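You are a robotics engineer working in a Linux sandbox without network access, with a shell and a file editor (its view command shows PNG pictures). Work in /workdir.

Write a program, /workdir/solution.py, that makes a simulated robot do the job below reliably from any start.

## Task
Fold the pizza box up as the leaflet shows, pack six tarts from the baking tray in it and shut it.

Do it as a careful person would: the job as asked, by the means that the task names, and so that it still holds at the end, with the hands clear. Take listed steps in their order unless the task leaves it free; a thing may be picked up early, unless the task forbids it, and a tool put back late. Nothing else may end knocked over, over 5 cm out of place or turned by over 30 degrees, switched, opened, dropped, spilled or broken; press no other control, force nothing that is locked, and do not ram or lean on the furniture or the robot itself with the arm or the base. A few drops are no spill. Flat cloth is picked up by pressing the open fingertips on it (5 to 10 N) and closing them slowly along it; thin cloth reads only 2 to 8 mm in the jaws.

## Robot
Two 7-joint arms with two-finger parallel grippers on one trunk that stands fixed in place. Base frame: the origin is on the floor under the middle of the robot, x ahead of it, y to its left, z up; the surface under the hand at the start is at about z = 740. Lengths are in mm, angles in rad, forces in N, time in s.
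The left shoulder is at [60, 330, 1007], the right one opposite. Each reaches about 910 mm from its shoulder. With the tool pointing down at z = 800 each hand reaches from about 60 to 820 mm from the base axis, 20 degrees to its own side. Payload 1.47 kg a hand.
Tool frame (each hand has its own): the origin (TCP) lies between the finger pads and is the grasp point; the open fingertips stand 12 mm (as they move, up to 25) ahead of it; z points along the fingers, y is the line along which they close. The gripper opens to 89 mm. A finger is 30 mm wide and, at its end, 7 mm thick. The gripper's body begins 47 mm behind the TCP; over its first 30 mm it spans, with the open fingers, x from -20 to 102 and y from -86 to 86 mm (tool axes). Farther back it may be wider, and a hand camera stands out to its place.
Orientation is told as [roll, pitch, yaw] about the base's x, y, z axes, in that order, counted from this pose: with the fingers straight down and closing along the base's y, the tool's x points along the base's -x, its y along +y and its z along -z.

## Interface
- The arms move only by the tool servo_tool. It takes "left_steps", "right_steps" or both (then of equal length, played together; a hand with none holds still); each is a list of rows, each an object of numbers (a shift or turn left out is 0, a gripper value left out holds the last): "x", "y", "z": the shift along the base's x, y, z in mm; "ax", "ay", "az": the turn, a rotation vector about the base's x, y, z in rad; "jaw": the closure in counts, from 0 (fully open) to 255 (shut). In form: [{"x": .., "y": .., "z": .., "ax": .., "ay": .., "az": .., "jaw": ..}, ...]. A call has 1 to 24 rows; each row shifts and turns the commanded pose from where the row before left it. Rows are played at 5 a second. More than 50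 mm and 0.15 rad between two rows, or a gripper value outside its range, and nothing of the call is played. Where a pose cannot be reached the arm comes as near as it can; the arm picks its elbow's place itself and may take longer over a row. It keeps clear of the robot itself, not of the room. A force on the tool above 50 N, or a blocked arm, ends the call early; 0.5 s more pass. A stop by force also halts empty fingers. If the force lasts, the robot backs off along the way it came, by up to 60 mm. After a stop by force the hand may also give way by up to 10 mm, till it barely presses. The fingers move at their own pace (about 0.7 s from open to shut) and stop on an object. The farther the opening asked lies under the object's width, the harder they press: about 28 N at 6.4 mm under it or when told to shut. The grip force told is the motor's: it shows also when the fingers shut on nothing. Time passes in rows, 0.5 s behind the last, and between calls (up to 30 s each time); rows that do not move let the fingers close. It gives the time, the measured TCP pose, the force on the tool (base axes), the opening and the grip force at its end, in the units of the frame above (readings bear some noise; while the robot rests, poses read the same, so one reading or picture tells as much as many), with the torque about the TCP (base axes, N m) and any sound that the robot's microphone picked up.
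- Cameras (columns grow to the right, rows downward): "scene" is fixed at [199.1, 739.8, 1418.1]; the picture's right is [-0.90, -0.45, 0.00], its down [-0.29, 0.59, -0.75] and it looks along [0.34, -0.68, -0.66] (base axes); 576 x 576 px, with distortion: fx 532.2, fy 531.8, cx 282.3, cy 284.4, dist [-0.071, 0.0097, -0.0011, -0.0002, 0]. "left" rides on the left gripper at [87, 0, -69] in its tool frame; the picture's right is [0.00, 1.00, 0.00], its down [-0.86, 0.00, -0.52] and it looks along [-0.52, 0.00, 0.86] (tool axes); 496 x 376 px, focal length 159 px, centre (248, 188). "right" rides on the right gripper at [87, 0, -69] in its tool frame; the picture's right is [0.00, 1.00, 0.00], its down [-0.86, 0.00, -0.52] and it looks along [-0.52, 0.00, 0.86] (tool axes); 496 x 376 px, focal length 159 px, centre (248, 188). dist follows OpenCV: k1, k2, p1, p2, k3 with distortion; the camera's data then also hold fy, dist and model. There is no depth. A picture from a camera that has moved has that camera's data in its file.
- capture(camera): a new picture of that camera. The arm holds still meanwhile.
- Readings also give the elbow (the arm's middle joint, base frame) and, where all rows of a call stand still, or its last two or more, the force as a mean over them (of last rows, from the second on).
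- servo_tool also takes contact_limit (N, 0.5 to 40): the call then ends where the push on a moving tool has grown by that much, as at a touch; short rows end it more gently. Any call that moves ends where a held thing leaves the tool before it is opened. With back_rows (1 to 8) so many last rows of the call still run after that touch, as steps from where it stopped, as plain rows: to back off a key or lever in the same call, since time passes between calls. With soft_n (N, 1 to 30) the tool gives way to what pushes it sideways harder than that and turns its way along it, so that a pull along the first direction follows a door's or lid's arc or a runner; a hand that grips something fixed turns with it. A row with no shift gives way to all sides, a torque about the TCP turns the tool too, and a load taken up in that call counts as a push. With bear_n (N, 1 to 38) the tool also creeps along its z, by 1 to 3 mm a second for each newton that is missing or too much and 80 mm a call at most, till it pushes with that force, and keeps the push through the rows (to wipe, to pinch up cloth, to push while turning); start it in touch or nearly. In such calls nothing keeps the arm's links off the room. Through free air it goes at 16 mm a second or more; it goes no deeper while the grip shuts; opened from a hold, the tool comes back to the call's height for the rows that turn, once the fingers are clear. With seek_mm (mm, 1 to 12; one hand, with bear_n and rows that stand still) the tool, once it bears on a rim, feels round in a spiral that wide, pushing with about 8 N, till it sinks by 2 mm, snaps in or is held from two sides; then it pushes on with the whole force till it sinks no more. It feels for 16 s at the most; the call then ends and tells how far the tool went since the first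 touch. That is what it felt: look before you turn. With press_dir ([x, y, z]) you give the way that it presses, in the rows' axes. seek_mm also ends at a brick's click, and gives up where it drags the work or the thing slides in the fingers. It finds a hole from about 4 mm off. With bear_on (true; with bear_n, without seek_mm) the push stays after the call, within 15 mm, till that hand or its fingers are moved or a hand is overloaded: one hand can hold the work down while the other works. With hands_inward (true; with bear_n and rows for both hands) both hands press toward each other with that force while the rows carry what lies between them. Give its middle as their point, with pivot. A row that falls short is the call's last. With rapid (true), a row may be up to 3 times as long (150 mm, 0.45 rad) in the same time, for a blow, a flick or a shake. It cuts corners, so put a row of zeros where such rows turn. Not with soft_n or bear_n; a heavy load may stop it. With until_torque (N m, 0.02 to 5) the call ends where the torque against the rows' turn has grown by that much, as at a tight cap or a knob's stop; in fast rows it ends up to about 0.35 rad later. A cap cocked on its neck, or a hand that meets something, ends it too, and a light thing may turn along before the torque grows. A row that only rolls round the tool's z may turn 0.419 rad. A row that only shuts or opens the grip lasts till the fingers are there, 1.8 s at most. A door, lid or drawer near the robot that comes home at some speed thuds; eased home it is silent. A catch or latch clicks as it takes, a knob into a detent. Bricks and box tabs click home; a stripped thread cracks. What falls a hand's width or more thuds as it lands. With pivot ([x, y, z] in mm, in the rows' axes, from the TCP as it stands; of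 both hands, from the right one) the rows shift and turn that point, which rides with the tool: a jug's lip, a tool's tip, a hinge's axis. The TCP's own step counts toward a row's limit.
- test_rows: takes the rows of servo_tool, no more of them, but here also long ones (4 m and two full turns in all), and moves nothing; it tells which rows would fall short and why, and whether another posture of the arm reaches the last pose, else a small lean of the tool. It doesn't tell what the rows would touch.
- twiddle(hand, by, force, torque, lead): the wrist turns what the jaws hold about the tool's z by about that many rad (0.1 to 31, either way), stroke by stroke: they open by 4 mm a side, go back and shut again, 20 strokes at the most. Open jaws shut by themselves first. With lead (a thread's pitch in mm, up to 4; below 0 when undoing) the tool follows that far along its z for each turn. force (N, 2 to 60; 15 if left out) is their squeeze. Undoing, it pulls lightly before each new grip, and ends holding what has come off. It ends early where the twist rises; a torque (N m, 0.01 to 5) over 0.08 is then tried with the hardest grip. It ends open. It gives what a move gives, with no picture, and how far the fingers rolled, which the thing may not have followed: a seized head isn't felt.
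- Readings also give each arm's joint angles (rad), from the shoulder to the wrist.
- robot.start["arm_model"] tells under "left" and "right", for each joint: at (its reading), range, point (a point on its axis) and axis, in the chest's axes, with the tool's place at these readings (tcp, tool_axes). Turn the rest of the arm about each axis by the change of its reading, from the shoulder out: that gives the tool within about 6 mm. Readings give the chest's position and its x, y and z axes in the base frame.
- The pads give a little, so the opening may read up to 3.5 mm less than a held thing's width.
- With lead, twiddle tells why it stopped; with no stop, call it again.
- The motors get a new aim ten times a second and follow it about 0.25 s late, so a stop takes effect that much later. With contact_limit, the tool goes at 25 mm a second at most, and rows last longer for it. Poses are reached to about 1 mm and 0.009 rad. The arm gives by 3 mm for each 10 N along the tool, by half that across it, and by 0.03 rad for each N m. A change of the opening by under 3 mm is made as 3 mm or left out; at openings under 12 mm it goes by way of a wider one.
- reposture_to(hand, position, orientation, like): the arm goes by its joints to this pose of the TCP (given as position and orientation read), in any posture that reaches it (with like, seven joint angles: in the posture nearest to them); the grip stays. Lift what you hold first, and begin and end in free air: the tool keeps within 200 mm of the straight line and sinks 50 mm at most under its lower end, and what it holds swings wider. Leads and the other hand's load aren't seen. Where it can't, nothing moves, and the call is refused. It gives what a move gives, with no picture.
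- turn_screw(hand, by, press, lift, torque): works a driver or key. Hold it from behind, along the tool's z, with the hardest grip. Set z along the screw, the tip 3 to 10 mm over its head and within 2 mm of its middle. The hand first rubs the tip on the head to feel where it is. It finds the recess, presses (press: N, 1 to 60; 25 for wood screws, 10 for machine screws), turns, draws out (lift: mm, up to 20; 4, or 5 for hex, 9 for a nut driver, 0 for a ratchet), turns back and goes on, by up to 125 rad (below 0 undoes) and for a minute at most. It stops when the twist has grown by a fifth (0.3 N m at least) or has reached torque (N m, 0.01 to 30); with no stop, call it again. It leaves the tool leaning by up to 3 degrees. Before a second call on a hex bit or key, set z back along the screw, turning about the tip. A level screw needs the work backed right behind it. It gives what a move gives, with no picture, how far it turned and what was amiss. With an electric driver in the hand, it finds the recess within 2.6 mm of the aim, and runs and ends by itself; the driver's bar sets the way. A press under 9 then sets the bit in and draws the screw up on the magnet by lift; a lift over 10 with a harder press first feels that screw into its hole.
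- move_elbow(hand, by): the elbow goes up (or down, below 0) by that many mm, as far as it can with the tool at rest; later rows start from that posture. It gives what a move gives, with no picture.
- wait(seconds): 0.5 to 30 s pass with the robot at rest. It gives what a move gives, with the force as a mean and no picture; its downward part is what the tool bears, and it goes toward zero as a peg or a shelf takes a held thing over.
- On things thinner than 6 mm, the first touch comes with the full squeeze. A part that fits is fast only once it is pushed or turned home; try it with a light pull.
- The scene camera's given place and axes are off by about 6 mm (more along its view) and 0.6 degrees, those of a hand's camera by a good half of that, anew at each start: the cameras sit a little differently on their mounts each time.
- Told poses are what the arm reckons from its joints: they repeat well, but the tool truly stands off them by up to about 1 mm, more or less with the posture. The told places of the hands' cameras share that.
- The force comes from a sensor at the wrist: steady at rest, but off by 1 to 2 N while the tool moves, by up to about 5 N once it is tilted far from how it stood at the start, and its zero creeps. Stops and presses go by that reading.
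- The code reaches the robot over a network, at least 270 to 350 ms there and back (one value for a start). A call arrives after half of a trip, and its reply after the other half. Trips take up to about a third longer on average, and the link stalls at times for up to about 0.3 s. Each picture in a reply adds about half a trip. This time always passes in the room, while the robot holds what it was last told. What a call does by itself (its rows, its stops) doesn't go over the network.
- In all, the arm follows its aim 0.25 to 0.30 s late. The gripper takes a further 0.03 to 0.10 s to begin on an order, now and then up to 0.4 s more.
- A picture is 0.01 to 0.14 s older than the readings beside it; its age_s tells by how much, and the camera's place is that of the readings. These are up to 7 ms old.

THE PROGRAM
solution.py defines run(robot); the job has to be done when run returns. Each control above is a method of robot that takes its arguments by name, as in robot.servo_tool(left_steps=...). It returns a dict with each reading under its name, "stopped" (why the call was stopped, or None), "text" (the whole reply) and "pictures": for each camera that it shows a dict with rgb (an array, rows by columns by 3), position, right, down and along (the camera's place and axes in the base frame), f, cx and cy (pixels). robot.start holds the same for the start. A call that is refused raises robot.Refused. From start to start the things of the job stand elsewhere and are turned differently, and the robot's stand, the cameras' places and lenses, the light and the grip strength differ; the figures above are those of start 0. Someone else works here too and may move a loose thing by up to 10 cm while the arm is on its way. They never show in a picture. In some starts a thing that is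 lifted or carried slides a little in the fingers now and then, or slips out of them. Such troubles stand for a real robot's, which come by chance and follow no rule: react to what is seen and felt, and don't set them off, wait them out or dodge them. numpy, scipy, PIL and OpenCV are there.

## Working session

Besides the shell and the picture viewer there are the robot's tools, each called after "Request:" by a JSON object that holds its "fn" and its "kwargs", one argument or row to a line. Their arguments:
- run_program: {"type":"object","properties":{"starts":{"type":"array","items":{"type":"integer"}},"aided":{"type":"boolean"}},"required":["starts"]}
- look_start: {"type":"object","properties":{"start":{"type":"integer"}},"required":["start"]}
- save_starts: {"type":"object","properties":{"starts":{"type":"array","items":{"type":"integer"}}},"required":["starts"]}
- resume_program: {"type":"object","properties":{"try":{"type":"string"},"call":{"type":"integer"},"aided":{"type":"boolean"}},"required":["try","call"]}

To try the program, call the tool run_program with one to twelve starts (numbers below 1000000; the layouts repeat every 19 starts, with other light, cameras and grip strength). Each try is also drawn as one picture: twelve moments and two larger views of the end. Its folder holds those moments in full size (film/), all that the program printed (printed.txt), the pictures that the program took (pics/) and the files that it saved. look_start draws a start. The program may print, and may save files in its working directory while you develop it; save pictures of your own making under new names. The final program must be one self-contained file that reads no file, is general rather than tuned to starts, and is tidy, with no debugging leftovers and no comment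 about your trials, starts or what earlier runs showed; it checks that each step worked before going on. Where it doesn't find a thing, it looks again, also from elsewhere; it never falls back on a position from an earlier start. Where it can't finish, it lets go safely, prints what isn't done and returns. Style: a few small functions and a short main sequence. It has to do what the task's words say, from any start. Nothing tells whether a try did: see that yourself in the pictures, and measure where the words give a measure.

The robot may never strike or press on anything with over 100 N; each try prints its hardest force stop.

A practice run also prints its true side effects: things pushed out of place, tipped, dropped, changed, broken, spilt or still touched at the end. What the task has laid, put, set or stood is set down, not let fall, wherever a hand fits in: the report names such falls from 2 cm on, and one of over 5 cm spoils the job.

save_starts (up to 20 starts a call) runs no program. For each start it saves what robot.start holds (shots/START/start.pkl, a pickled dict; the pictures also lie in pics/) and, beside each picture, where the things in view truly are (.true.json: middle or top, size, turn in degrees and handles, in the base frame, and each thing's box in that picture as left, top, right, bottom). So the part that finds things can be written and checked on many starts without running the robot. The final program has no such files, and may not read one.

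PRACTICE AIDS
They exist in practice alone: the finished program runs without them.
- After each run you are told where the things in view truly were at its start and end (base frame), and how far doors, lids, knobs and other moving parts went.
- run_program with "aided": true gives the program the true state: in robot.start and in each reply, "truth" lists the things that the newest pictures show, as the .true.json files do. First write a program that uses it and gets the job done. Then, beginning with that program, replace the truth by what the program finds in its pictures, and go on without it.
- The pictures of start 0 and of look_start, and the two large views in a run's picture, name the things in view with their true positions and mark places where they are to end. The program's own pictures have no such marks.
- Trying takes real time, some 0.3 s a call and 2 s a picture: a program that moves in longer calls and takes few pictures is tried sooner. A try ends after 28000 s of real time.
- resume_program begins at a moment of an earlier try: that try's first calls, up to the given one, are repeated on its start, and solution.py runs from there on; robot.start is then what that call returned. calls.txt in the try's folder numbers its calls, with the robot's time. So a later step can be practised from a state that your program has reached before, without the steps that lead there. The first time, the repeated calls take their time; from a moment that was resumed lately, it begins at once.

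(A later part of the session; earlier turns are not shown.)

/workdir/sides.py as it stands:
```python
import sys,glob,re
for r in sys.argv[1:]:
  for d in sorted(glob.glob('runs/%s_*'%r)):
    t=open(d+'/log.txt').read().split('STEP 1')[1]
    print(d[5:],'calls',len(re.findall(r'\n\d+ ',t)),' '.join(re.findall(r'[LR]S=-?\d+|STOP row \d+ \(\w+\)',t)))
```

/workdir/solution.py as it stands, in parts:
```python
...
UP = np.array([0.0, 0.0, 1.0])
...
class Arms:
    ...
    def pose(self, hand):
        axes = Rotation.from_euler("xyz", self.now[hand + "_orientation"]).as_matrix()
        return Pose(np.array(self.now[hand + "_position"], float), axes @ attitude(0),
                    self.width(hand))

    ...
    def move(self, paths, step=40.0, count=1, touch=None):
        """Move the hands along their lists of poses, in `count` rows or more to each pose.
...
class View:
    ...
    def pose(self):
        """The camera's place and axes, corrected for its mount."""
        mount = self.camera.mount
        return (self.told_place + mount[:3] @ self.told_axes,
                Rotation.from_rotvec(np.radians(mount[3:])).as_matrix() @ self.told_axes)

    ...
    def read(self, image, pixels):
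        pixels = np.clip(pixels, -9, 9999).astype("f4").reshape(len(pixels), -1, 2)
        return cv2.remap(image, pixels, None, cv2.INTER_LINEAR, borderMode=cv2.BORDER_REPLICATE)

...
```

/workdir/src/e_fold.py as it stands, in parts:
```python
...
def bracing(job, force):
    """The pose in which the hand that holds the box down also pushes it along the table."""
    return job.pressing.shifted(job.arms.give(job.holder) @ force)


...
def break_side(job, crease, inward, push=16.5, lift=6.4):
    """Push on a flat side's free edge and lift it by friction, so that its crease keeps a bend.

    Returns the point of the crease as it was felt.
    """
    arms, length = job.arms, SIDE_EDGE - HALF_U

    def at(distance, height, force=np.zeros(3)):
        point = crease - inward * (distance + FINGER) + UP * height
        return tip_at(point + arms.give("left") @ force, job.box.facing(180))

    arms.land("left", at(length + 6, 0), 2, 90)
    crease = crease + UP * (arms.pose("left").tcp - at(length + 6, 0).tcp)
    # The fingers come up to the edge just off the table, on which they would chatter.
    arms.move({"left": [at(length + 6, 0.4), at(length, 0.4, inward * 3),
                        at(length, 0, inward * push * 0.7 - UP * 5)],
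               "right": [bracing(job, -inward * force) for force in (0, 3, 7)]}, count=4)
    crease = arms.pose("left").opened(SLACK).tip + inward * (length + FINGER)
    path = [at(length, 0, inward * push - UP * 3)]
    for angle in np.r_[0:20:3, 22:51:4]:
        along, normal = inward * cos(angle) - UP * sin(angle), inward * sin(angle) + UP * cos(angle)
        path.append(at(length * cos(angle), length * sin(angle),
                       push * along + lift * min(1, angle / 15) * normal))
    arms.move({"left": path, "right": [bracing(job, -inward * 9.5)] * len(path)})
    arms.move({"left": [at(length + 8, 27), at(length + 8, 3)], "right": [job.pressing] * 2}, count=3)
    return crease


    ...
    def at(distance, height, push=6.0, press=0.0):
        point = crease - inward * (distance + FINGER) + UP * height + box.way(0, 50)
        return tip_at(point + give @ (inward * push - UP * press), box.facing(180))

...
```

Request:
{"fn": "run_program", "kwargs": {
  "starts": [240063,240054,240057,240059,240066,240068],
  "aided": true
}}

```text
start 240063: the program ran to its end; ended at 246 s after 97 calls; force stops 0; side effects: pizza box is still touched; picture: runs/155_start240063/film.png
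truly, at the start (base frame, mm): pizza box middle [575.0, 205.0, 741.0], turned -23.0 degrees; tart middle [581.0, -73.0, 754.0], turned -154.0 degrees; pizza box inside top [576.0, 207.0, 743.0], turned -23.0 degrees; tart middle [583.0, -156.0, 754.0], turned -97.0 degrees; tart middle [499.0, -159.0, 754.0], turned 149.0 degrees; tart middle [667.0, -154.0, 754.0], turned 17.0 degrees; tart middle [665.0, -71.0, 754.0], turned -40.0 degrees; tart middle [497.0, -76.0, 754.0], turned 92.0 degrees; pizza box left front ear middle [416.0, 136.0, 741.0], turned to -0.0 degrees (shut 90.0, open 0.0); pizza box left side middle [466.0, 252.0, 741.0], turned to 0.0 degrees (shut 90.0, open 0.0); pizza box front wall middle [526.0, 91.0, 741.0], turned to -0.0 degrees (shut 90.0, open 0.0); pizza box wall top middle [516.0, 67.0, 741.0], turned to 0.0 degrees (shut 90.0, open 0.0); pizza box inner wall middle [506.0, 44.0, 741.0], turned to 0.0 degrees (shut 90.0, open 0.0); baking tray middle [582.0, -115.0, 744.0], turned 92.0 degrees; pizza box left back ear middle [515.0, 366.0, 741.0], turned to 0.0 degrees (shut 90.0, open 0.0); rinse arm middle [605.0, -310.0, 762.0], turned 0.0 degrees
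truly, at the end (base frame, mm): pizza box middle [460.0, 232.0, 741.0], turned -17.0 degrees; pizza box inside top [460.0, 234.0, 743.0], turned -17.0 degrees; tart middle [667.0, -154.0, 754.0], turned 17.0 degrees; tart middle [665.0, -71.0, 754.0], turned -40.0 degrees; pizza box front wall middle [424.0, 113.0, 742.0], turned to 0.1 degrees (shut 90.0, open 0.0); pizza box right side middle [550.0, 205.0, 764.0], turned to 94.8 degrees (shut 90.0, open 0.0); pizza box wall top middle [417.0, 89.0, 742.0], turned to -0.0 degrees (shut 90.0, open 0.0); pizza box right front ear middle [534.0, 85.0, 765.0], turned to -40.6 degrees (shut 90.0, open 0.0); pizza box left side middle [368.0, 260.0, 764.0], turned to 92.2 degrees (shut 90.0, open 0.0); pizza box inner wall middle [410.0, 64.0, 742.0], turned to -0.0 degrees (shut 90.0, open 0.0); pizza box left front ear middle [319.0, 147.0, 765.0], turned to -31.8 degrees (shut 90.0, open 0.0); pizza box back wall middle [495.0, 352.0, 742.0], turned to 0.1 degrees (shut 90.0, open 0.0); pizza box right back ear middle [600.0, 313.0, 765.0], turned to -40.6 degrees (shut 90.0, open 0.0); pizza box left back ear middle [390.0, 378.0, 764.0], turned to -31.9 degrees (shut 90.0, open 0.0); pizza box lid middle [530.0, 466.0, 742.0], turned to -0.1 degrees (shut 90.0, open 0.0); pizza box right lid wing middle [635.0, 437.0, 742.0], turned to 0.0 degrees (shut 90.0, open 0.0)
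truly, parts that move: pizza box left front ear turns from 90 (shut) to 0 (open) degrees: -0 at the start, -58.4 to 0.2 on the way, -31.8 at the end; pizza box left side turns from 90 (shut) to 0 (open) degrees: 0 at the start, -0.1 to 154.4 on the way, 92.2 at the end; pizza box front wall turns from 90 (shut) to 0 (open) degrees: -0 at the start, -0 to 0.1 on the way, 0.1 at the end; pizza box wall top turns from 90 (shut) to 0 (open) degrees: 0 at the start, 0 to 0 on the way, -0 at the end; pizza box inner wall turns from 90 (shut) to 0 (open) degrees: 0 at the start, 0 to 0 on the way, -0 at the end; pizza box left back ear turns from 90 (shut) to 0 (open) degrees: 0 at the start, -58.4 to 0.2 on the way, -31.9 at the end; pizza box left lid wing turns from 90 (shut) to 0 (open) degrees: 0 at the start, 0 to 0 on the way, 0 at the end; pizza box lid turns from 90 (shut) to 0 (open) degrees: 0 at the start, -0.1 to 0 on the way, -0.1 at the end

start 240054: the program ran to its end; ended at 266 s after 110 calls; force stops 0; side effects: pizza box is still touched; picture: runs/155_start240054/film.png
truly, at the start (base frame, mm): pizza box middle [637.0, 188.0, 741.0], turned -27.0 degrees; tart middle [541.0, -202.0, 754.0], turned 144.0 degrees; pizza box inside top [638.0, 190.0, 743.0], turned -27.0 degrees; tart middle [624.0, -206.0, 754.0], turned -102.0 degrees; tart middle [708.0, -210.0, 754.0], turned 12.0 degrees; tart middle [545.0, -119.0, 754.0], turned 87.0 degrees; tart middle [628.0, -123.0, 754.0], turned -159.0 degrees; tart middle [712.0, -127.0, 754.0], turned -45.0 degrees; pizza box left front ear middle [474.0, 129.0, 741.0], turned to -0.0 degrees (shut 90.0, open 0.0); pizza box inner wall middle [557.0, 32.0, 741.0], turned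 to 0.0 degrees (shut 90.0, open 0.0); pizza box wall top middle [569.0, 54.0, 741.0], turned to 0.0 degrees (shut 90.0, open 0.0); pizza box front wall middle [581.0, 77.0, 741.0], turned to -0.0 degrees (shut 90.0, open 0.0); pizza box left side middle [531.0, 242.0, 741.0], turned to 0.0 degrees (shut 90.0, open 0.0); baking tray middle [626.0, -164.0, 744.0], turned 87.0 degrees; rinse arm middle [655.0, -360.0, 762.0], turned 0.0 degrees; pizza box right front ear middle [685.0, 21.0, 741.0], turned to -0.0 degrees (shut 90.0, open 0.0)
truly, at the end (base frame, mm): pizza box middle [495.0, 173.0, 741.0], turned -15.0 degrees; pizza box inside top [495.0, 174.0, 743.0], turned -15.0 degrees; tart middle [708.0, -210.0, 754.0], turned 12.0 degrees; pizza box front wall middle [462.0, 53.0, 742.0], turned to 0.1 degrees (shut 90.0, open 0.0); pizza box right side middle [586.0, 148.0, 764.0], turned to 95.0 degrees (shut 90.0, open 0.0); pizza box wall top middle [455.0, 28.0, 742.0], turned to 0.0 degrees (shut 90.0, open 0.0); pizza box right front ear middle [572.0, 27.0, 766.0], turned to -41.1 degrees (shut 90.0, open 0.0); pizza box left side middle [402.0, 198.0, 764.0], turned to 92.0 degrees (shut 90.0, open 0.0); pizza box inner wall middle [448.0, 3.0, 742.0], turned to -0.0 degrees (shut 90.0, open 0.0); pizza box left front ear middle [356.0, 83.0, 765.0], turned to -31.2 degrees (shut 90.0, open 0.0); pizza box back wall middle [527.0, 292.0, 742.0], turned to 0.1 degrees (shut 90.0, open 0.0); pizza box right back ear middle [633.0, 256.0, 765.0], turned to -41.1 degrees (shut 90.0, open 0.0); pizza box left back ear middle [421.0, 317.0, 764.0], turned to -31.2 degrees (shut 90.0, open 0.0); pizza box lid middle [559.0, 407.0, 742.0], turned to -0.1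 degrees (shut 90.0, open 0.0); pizza box right lid wing middle [665.0, 381.0, 742.0], turned to 0.0 degrees (shut 90.0, open 0.0); pizza box left lid wing middle [454.0, 439.0, 742.0], turned to 0.0 degrees (shut 90.0, open 0.0)
truly, parts that move: pizza box left front ear turns from 90 (shut) to 0 (open) degrees: -0 at the start, -57.6 to 0.1 on the way, -31.2 at the end; pizza box inner wall turns from 90 (shut) to 0 (open) degrees: 0 at the start, 0 to 0 on the way, -0 at the end; pizza box wall top turns from 90 (shut) to 0 (open) degrees: 0 at the start, 0 to 0 on the way, 0 at the end; pizza box front wall turns from 90 (shut) to 0 (open) degrees: -0 at the start, -0 to 0.1 on the way, 0.1 at the end; pizza box left side turns from 90 (shut) to 0 (open) degrees: 0 at the start, 0 to 154.2 on the way, 92 at the end; pizza box right front ear turns from 90 (shut) to 0 (open) degrees: -0 at the start, -72.9 to -0 on the way, -41.1 at the end; pizza box left lid wing turns from 90 (shut) to 0 (open) degrees: 0 at the start, 0 to 0 on the way, 0 at the end; pizza box left back ear turns from 90 (shut) to 0 (open) degrees: 0 at the start, -57.6 to 0.3 on the way, -31.2 at the end

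start 240057: the program ran to its end; ended at 223 s after 90 calls; force stops 0; side effects: pizza box is still touched; picture: runs/155_start240057/film.png
truly, at the start (base frame, mm): pizza box middle [595.0, 336.0, 741.0], turned -16.0 degrees; tart middle [670.0, 33.0, 754.0], turned -38.0 degrees; pizza box inside top [596.0, 338.0, 743.0], turned -16.0 degrees; tart middle [591.0, -56.0, 754.0], turned -95.0 degrees; tart middle [586.0, 27.0, 754.0], turned -152.0 degrees; tart middle [507.0, -61.0, 754.0], turned 151.0 degrees; tart middle [675.0, -50.0, 754.0], turned 19.0 degrees; tart middle [502.0, 22.0, 754.0], turned 94.0 degrees; pizza box left front ear middle [445.0, 248.0, 741.0], turned to -0.0 degrees (shut 90.0, open 0.0); rinse arm middle [605.0, -210.0, 762.0], turned 0.0 degrees; baking tray middle [589.0, -14.0, 744.0], turned 94.0 degrees; pizza box left side middle [481.0, 370.0, 741.0], turned to 0.0 degrees (shut 90.0, open 0.0); pizza box front wall middle [560.0, 217.0, 741.0], turned to -0.0 degrees (shut 90.0, open 0.0); pizza box wall top middle [553.0, 192.0, 741.0], turned to 0.0 degrees (shut 90.0, open 0.0); pizza box inner wall middle [545.0, 168.0, 741.0], turned to 0.0 degrees (shut 90.0, open 0.0); wash arm middle [605.0, -285.0, 764.0], turned 0.0 degrees
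truly, at the end (base frame, mm): pizza box middle [461.0, 332.0, 741.0], turned -17.0 degrees; pizza box inside top [461.0, 334.0, 743.0], turned -17.0 degrees; pizza box front wall middle [425.0, 213.0, 742.0], turned to 0.1 degrees (shut 90.0, open 0.0); pizza box right side middle [551.0, 305.0, 764.0], turned to 94.9 degrees (shut 90.0, open 0.0); pizza box wall top middle [418.0, 188.0, 742.0], turned to -0.0 degrees (shut 90.0, open 0.0); pizza box right front ear middle [535.0, 185.0, 766.0], turned to -40.8 degrees (shut 90.0, open 0.0); pizza box left side middle [369.0, 359.0, 764.0], turned to 92.4 degrees (shut 90.0, open 0.0); pizza box inner wall middle [411.0, 164.0, 742.0], turned to -0.0 degrees (shut 90.0, open 0.0); pizza box left front ear middle [320.0, 246.0, 765.0], turned to -32.6 degrees (shut 90.0, open 0.0); pizza box back wall middle [496.0, 451.0, 742.0], turned to 0.1 degrees (shut 90.0, open 0.0); pizza box right back ear middle [601.0, 413.0, 765.0], turned to -40.8 degrees (shut 90.0, open 0.0); pizza box left back ear middle [390.0, 478.0, 764.0], turned to -32.6 degrees (shut 90.0, open 0.0); pizza box lid middle [530.0, 565.0, 742.0], turned to -0.1 degrees (shut 90.0, open 0.0); pizza box right lid wing middle [636.0, 537.0, 742.0], turned to 0.0 degrees (shut 90.0, open 0.0); pizza box left lid wing middle [426.0, 599.0, 742.0], turned to 0.0 degrees (shut 90.0, open 0.0); pizza box lid flap middle [563.0, 675.0, 742.0], turned to 0.0 degrees (shut 90.0, open 0.0)
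truly, parts that move: pizza box left front ear turns from 90 (shut) to 0 (open) degrees: -0 at the start, -59.6 to 0.1 on the way, -32.6 at the end; pizza box left side turns from 90 (shut) to 0 (open) degrees: 0 at the start, 0 to 154.8 on the way, 92.4 at the end; pizza box front wall turns from 90 (shut) to 0 (open) degrees: -0 at the start, -0 to 0.1 on the way, 0.1 at the end; pizza box wall top turns from 90 (shut) to 0 (open) degrees: 0 at the start, 0 to 0 on the way, -0 at the end; pizza box inner wall turns from 90 (shut) to 0 (open) degrees: 0 at the start, 0 to 0 on the way, -0 at the end; pizza box left back ear turns from 90 (shut) to 0 (open) degrees: 0 at the start, -59.6 to 0.2 on the way, -32.6 at the end; pizza box left lid wing turns from 90 (shut) to 0 (open) degrees: 0 at the start, 0 to 0 on the way, 0 at the end; pizza box back wall turns from 90 (shut) to 0 (open) degrees: -0 at the start, -0 to 0.1 on the way, 0.1 at the end

start 240059: the program ran to its end; ended at 246 s after 98 calls; force stops 0; side effects: pizza box is still touched; picture: runs/155_start240059/film.png
truly, at the start (base frame, mm): pizza box middle [558.0, 257.0, 741.0], turned 8.0 degrees; tart middle [664.0, -35.0, 754.0], turned -159.0 degrees; pizza box inside top [557.0, 259.0, 743.0], turned 8.0 degrees; tart middle [660.0, -117.0, 754.0], turned -102.0 degrees; tart middle [748.0, -38.0, 754.0], turned -45.0 degrees; tart middle [580.0, -31.0, 754.0], turned 87.0 degrees; tart middle [744.0, -121.0, 754.0], turned 12.0 degrees; tart middle [576.0, -113.0, 754.0], turned 144.0 degrees; pizza box left side middle [440.0, 241.0, 741.0], turned to 0.0 degrees (shut 90.0, open 0.0); pizza box left back ear middle [423.0, 363.0, 741.0], turned to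 0.0 degrees (shut 90.0, open 0.0); pizza box left front ear middle [457.0, 115.0, 741.0], turned to -0.0 degrees (shut 90.0, open 0.0); pizza box back wall middle [540.0, 380.0, 741.0], turned to -0.0 degrees (shut 90.0, open 0.0); pizza box front wall middle [575.0, 134.0, 741.0], turned to -0.0 degrees (shut 90.0, open 0.0); pizza box wall top middle [578.0, 108.0, 741.0], turned to 0.0 degrees (shut 90.0, open 0.0); pizza box inner wall middle [582.0, 83.0, 741.0], turned to 0.0 degrees (shut 90.0, open 0.0); pizza box right side middle [676.0, 274.0, 741.0], turned to 0.0 degrees (shut 90.0, open 0.0)
truly, at the end (base frame, mm): pizza box middle [505.0, 260.0, 741.0], turned -14.0 degrees; pizza box inside top [506.0, 261.0, 743.0], turned -14.0 degrees; tart middle [748.0, -38.0, 754.0], turned -45.0 degrees; tart middle [744.0, -121.0, 754.0], turned 12.0 degrees; pizza box front wall middle [476.0, 139.0, 742.0], turned to 0.0 degrees (shut 90.0, open 0.0); pizza box right side middle [597.0, 237.0, 764.0], turned to 94.8 degrees (shut 90.0, open 0.0); pizza box wall top middle [470.0, 114.0, 742.0], turned to 0.0 degrees (shut 90.0, open 0.0); pizza box right front ear middle [587.0, 116.0, 765.0], turned to -40.5 degrees (shut 90.0, open 0.0); pizza box left side middle [412.0, 282.0, 764.0], turned to 90.8 degrees (shut 90.0, open 0.0); pizza box inner wall middle [464.0, 89.0, 742.0], turned to -0.0 degrees (shut 90.0, open 0.0); pizza box left front ear middle [370.0, 165.0, 764.0], turned to -26.8 degrees (shut 90.0, open 0.0); pizza box back wall middle [534.0, 380.0, 742.0], turned to 0.1 degrees (shut 90.0, open 0.0); pizza box right back ear middle [641.0, 348.0, 765.0], turned to -40.5 degrees (shut 90.0, open 0.0); pizza box left back ear middle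 [429.0, 402.0, 764.0], turned to -26.8 degrees (shut 90.0, open 0.0); pizza box lid middle [563.0, 496.0, 742.0], turned to -0.1 degrees (shut 90.0, open 0.0); pizza box right lid wing middle [670.0, 473.0, 742.0], turned to 0.0 degrees (shut 90.0, open 0.0)
truly, parts that move: pizza box left side turns from 90 (shut) to 0 (open) degrees: 0 at the start, 0 to 152.2 on the way, 90.8 at the end; pizza box left back ear turns from 90 (shut) to 0 (open) degrees: 0 at the start, -50.8 to 0.2 on the way, -26.8 at the end; pizza box left front ear turns from 90 (shut) to 0 (open) degrees: -0 at the start, -50.8 to -0 on the way, -26.8 at the end; pizza box back wall turns from 90 (shut) to 0 (open) degrees: -0 at the start, -0 to 0.1 on the way, 0.1 at the end; pizza box front wall turns from 90 (shut) to 0 (open) degrees: -0 at the start, -0 to 0.1 on the way, 0 at the end; pizza box wall top turns from 90 (shut) to 0 (open) degrees: 0 at the start, 0 to 0 on the way, 0 at the end; pizza box inner wall turns from 90 (shut) to 0 (open) degrees: 0 at the start, 0 to 0 on the way, -0 at the end; pizza box right side turns from 90 (shut) to 0 (open) degrees: 0 at the start, 0 to 158.6 on the way, 94.8 at the end

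start 240066: the program ran to its end; ended at 263 s after 106 calls; force stops 0; side effects: pizza box is still touched; picture: runs/155_start240066/film.png
truly, at the start (base frame, mm): pizza box middle [528.0, 202.0, 741.0], turned 25.0 degrees; tart middle [549.0, -77.0, 754.0], turned -155.0 degrees; pizza box inside top [527.0, 203.0, 743.0], turned 25.0 degrees; tart middle [551.0, -160.0, 754.0], turned -98.0 degrees; tart middle [467.0, -161.0, 754.0], turned 148.0 degrees; tart middle [635.0, -158.0, 754.0], turned 16.0 degrees; tart middle [465.0, -78.0, 754.0], turned 91.0 degrees; tart middle [633.0, -75.0, 754.0], turned -41.0 degrees; pizza box left side middle [420.0, 151.0, 741.0], turned to 0.0 degrees (shut 90.0, open 0.0); pizza box left front ear middle [475.0, 36.0, 741.0], turned to -0.0 degrees (shut 90.0, open 0.0); pizza box front wall middle [581.0, 90.0, 741.0], turned to -0.0 degrees (shut 90.0, open 0.0); pizza box wall top middle [592.0, 66.0, 741.0], turned to 0.0 degrees (shut 90.0, open 0.0); pizza box left back ear middle [367.0, 262.0, 741.0], turned to 0.0 degrees (shut 90.0, open 0.0); pizza box inner wall middle [603.0, 43.0, 741.0], turned to 0.0 degrees (shut 90.0, open 0.0); pizza box back wall middle [474.0, 314.0, 741.0], turned to -0.0 degrees (shut 90.0, open 0.0); pizza box right side middle [635.0, 253.0, 741.0], turned to 0.0 degrees (shut 90.0, open 0.0)
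truly, at the end (base frame, mm): pizza box middle [432.0, 218.0, 741.0], turned -13.0 degrees; pizza box inside top [432.0, 220.0, 743.0], turned -13.0 degrees; pizza box front wall middle [404.0, 97.0, 742.0], turned to 0.1 degrees (shut 90.0, open 0.0); pizza box right side middle [524.0, 197.0, 764.0], turned to 94.8 degrees (shut 90.0, open 0.0); pizza box wall top middle [398.0, 72.0, 742.0], turned to 0.0 degrees (shut 90.0, open 0.0); pizza box right front ear middle [515.0, 75.0, 765.0], turned to -40.4 degrees (shut 90.0, open 0.0); pizza box left side middle [339.0, 240.0, 764.0], turned to 91.2 degrees (shut 90.0, open 0.0); pizza box inner wall middle [392.0, 47.0, 742.0], turned to 0.0 degrees (shut 90.0, open 0.0); pizza box left front ear middle [297.0, 123.0, 764.0], turned to -28.3 degrees (shut 90.0, open 0.0); pizza box back wall middle [460.0, 339.0, 742.0], turned to 0.1 degrees (shut 90.0, open 0.0); pizza box right back ear middle [567.0, 307.0, 765.0], turned to -40.5 degrees (shut 90.0, open 0.0); pizza box left back ear middle [354.0, 360.0, 764.0], turned to -28.3 degrees (shut 90.0, open 0.0); pizza box lid middle [487.0, 455.0, 742.0], turned to -0.1 degrees (shut 90.0, open 0.0); pizza box right lid wing middle [595.0, 433.0, 742.0], turned to 0.0 degrees (shut 90.0, open 0.0); pizza box left lid wing middle [381.0, 483.0, 742.0], turned to 0.0 degrees (shut 90.0, open 0.0); pizza box lid flap middle [513.0, 566.0, 742.0], turned to 0.0 degrees (shut 90.0, open 0.0)
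truly, parts that move: pizza box left side turns from 90 (shut) to 0 (open) degrees: 0 at the start, 0 to 152.8 on the way, 91.2 at the end; pizza box left front ear turns from 90 (shut) to 0 (open) degrees: -0 at the start, -53.1 to 0.1 on the way, -28.3 at the end; pizza box front wall turns from 90 (shut) to 0 (open) degrees: -0 at the start, -0 to 0.1 on the way, 0.1 at the end; pizza box wall top turns from 90 (shut) to 0 (open) degrees: 0 at the start, 0 to 0 on the way, 0 at the end; pizza box left back ear turns from 90 (shut) to 0 (open) degrees: 0 at the start, -53.1 to 0.2 on the way, -28.3 at the end; pizza box inner wall turns from 90 (shut) to 0 (open) degrees: 0 at the start, 0 to 0 on the way, 0 at the end; pizza box back wall turns from 90 (shut) to 0 (open) degrees: -0 at the start, -0 to 0.1 on the way, 0.1 at the end; pizza box right side turns from 90 (shut) to 0 (open) degrees: 0 at the start, -0.1 to 158.6 on the way, 94.8 at the end

start 240068: the program ran to its end; ended at 190 s after 78 calls; force stops 0; side effects: pizza box is still touched; picture: runs/155_start240068/film.png
truly, at the start (base frame, mm): pizza box middle [647.0, 189.0, 741.0], turned 1.0 degrees; tart middle [578.0, -125.0, 754.0], turned -154.0 degrees; pizza box inside top [647.0, 191.0, 743.0], turned 1.0 degrees; tart middle [497.0, -211.0, 754.0], turned 149.0 degrees; tart middle [662.0, -122.0, 754.0], turned -40.0 degrees; tart middle [494.0, -128.0, 754.0], turned 92.0 degrees; tart middle [581.0, -208.0, 754.0], turned -97.0 degrees; tart middle [664.0, -205.0, 754.0], turned 17.0 degrees; pizza box left side middle [527.0, 187.0, 741.0], turned to 0.0 degrees (shut 90.0, open 0.0); pizza box left front ear middle [529.0, 61.0, 741.0], turned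 to -0.0 degrees (shut 90.0, open 0.0); baking tray middle [579.0, -167.0, 744.0], turned 92.0 degrees; pizza box left back ear middle [526.0, 311.0, 741.0], turned to 0.0 degrees (shut 90.0, open 0.0); pizza box front wall middle [648.0, 65.0, 741.0], turned to -0.0 degrees (shut 90.0, open 0.0); pizza box wall top middle [649.0, 39.0, 741.0], turned to 0.0 degrees (shut 90.0, open 0.0); pizza box inner wall middle [649.0, 14.0, 741.0], turned to 0.0 degrees (shut 90.0, open 0.0); rinse arm middle [655.0, -360.0, 762.0], turned 0.0 degrees
truly, at the end (base frame, mm): pizza box middle [456.0, 181.0, 741.0], turned -14.0 degrees; tart middle [578.0, -125.0, 754.0], turned -154.0 degrees; pizza box inside top [457.0, 182.0, 743.0], turned -14.0 degrees; tart middle [497.0, -211.0, 754.0], turned 149.0 degrees; tart middle [662.0, -122.0, 754.0], turned -40.0 degrees; tart middle [581.0, -208.0, 754.0], turned -97.0 degrees; tart middle [664.0, -205.0, 754.0], turned 17.0 degrees; pizza box front wall middle [426.0, 60.0, 742.0], turned to 0.1 degrees (shut 90.0, open 0.0); pizza box right side middle [548.0, 157.0, 764.0], turned to 94.9 degrees (shut 90.0, open 0.0); pizza box wall top middle [419.0, 35.0, 742.0], turned to 0.0 degrees (shut 90.0, open 0.0); pizza box right front ear middle [537.0, 37.0, 765.0], turned to -40.8 degrees (shut 90.0, open 0.0); pizza box left side middle [363.0, 204.0, 764.0], turned to 90.2 degrees (shut 90.0, open 0.0); pizza box inner wall middle [413.0, 10.0, 742.0], turned to 0.0 degrees (shut 90.0, open 0.0); pizza box left front ear middle [321.0, 87.0, 764.0], turned to -24.8 degrees (shut 90.0, open 0.0); pizza box back wall middle [487.0, 301.0, 742.0], turned to 0.1 degrees (shut 90.0, open 0.0); pizza box right back ear middle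 [593.0, 267.0, 765.0], turned to -40.9 degrees (shut 90.0, open 0.0)
truly, parts that move: pizza box left side turns from 90 (shut) to 0 (open) degrees: 0 at the start, -0.1 to 151.3 on the way, 90.2 at the end; pizza box left front ear turns from 90 (shut) to 0 (open) degrees: -0 at the start, -47.8 to 0.2 on the way, -24.8 at the end; pizza box left back ear turns from 90 (shut) to 0 (open) degrees: 0 at the start, -47.8 to 0.3 on the way, -24.9 at the end; pizza box front wall turns from 90 (shut) to 0 (open) degrees: -0 at the start, -0 to 0.1 on the way, 0.1 at the end; pizza box wall top turns from 90 (shut) to 0 (open) degrees: 0 at the start, 0 to 0 on the way, 0 at the end; pizza box inner wall turns from 90 (shut) to 0 (open) degrees: 0 at the start, 0 to 0 on the way, 0 at the end; pizza box left lid wing turns from 90 (shut) to 0 (open) degrees: 0 at the start, 0 to 0 on the way, 0 at the end; pizza box lid flap turns from 90 (shut) to 0 (open) degrees: 0 at the start, 0 to 0 on the way, 0 at the end
```

```bash
cd /workdir && python3 sides.py 146 155
```

```text
146_start240054 calls 46 LS=54 LS=24 LS=121 LS=147 LS=149 LS=151 LS=154 LS=92 RS=48 RS=21 RS=123 RS=142 RS=145 RS=148 RS=154 RS=159 RS=95
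146_start240057 calls 46 LS=53 LS=23 LS=122 LS=150 LS=153 LS=157 LS=94 RS=50 RS=22 RS=121 RS=141 RS=145 RS=148 RS=155 RS=159 RS=95
155_start240054 calls 46 LS=52 LS=22 LS=121 LS=147 LS=149 LS=152 LS=154 LS=92 RS=51 RS=22 RS=124 RS=142 RS=146 RS=148 RS=155 RS=159 RS=95
155_start240057 calls 46 LS=56 LS=25 LS=120 LS=148 LS=150 LS=154 LS=92 RS=50 RS=22 RS=122 RS=142 RS=146 RS=148 RS=155 RS=159 RS=95
155_start240059 calls 46 LS=52 LS=23 LS=122 LS=146 LS=149 LS=152 LS=91 RS=48 RS=21 RS=119 RS=142 RS=145 RS=148 RS=153 RS=159 RS=95
155_start240063 calls 46 LS=54 LS=24 LS=122 LS=149 LS=151 LS=154 LS=92 RS=50 RS=22 RS=123 RS=142 RS=146 RS=149 RS=155 RS=159 RS=95
155_start240066 calls 46 LS=55 LS=25 LS=122 LS=146 LS=149 LS=151 LS=153 LS=91 RS=51 RS=22 RS=125 RS=142 RS=146 RS=148 RS=154 RS=159 RS=95
155_start240068 calls 46 LS=54 LS=24 LS=121 LS=144 LS=146 LS=148 LS=151 LS=90 RS=50 RS=22 RS=126 RS=142 RS=146 RS=148 RS=154 RS=159 RS=95
```

```bash
cd /workdir && python3 - <<'E'
p='src/e_fold.py'; s=open(p).read()
old=s[s.index('    crease = crease + UP * (arms.pose("left").tcp - at(length + 6, 0).tcp)'):s.index('               "right": [bracing(job, -inward * force)')]
new='''    crease = crease + UP * (arms.pose("left").tcp - at(length + 6, 0).tcp)      # the table's height, as felt
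    arms.move({"left": [at(length + 6, 0.6), at(length, 0.6, inward * 3),
                        at(length, 0, inward * push * 0.7 - UP * 5)],
'''
open(p,'w').write(s.replace(old,new))
E
cat src/*.py > solution.py && cp solution.py clean_v7.py && diff clean_v6.py solution.py; awk 'length>112' solution.py; python3 -m pyflakes solution.py 2>/dev/null
```

```text
823,824c823,826
<     arms.move({"left": [at(length, 0, inward * push * 0.7 - UP * 6)],
<                "right": [bracing(job, -inward * 7)]}, count=10)
---
>     crease = crease + UP * (arms.pose("left").tcp - at(length + 6, 0).tcp)      # the table's height, as felt
>     arms.move({"left": [at(length + 6, 0.6), at(length, 0.6, inward * 3),
>                         at(length, 0, inward * push * 0.7 - UP * 5)],
>                "right": [bracing(job, -inward * force) for force in (0, 3, 7)]}, count=4)
```

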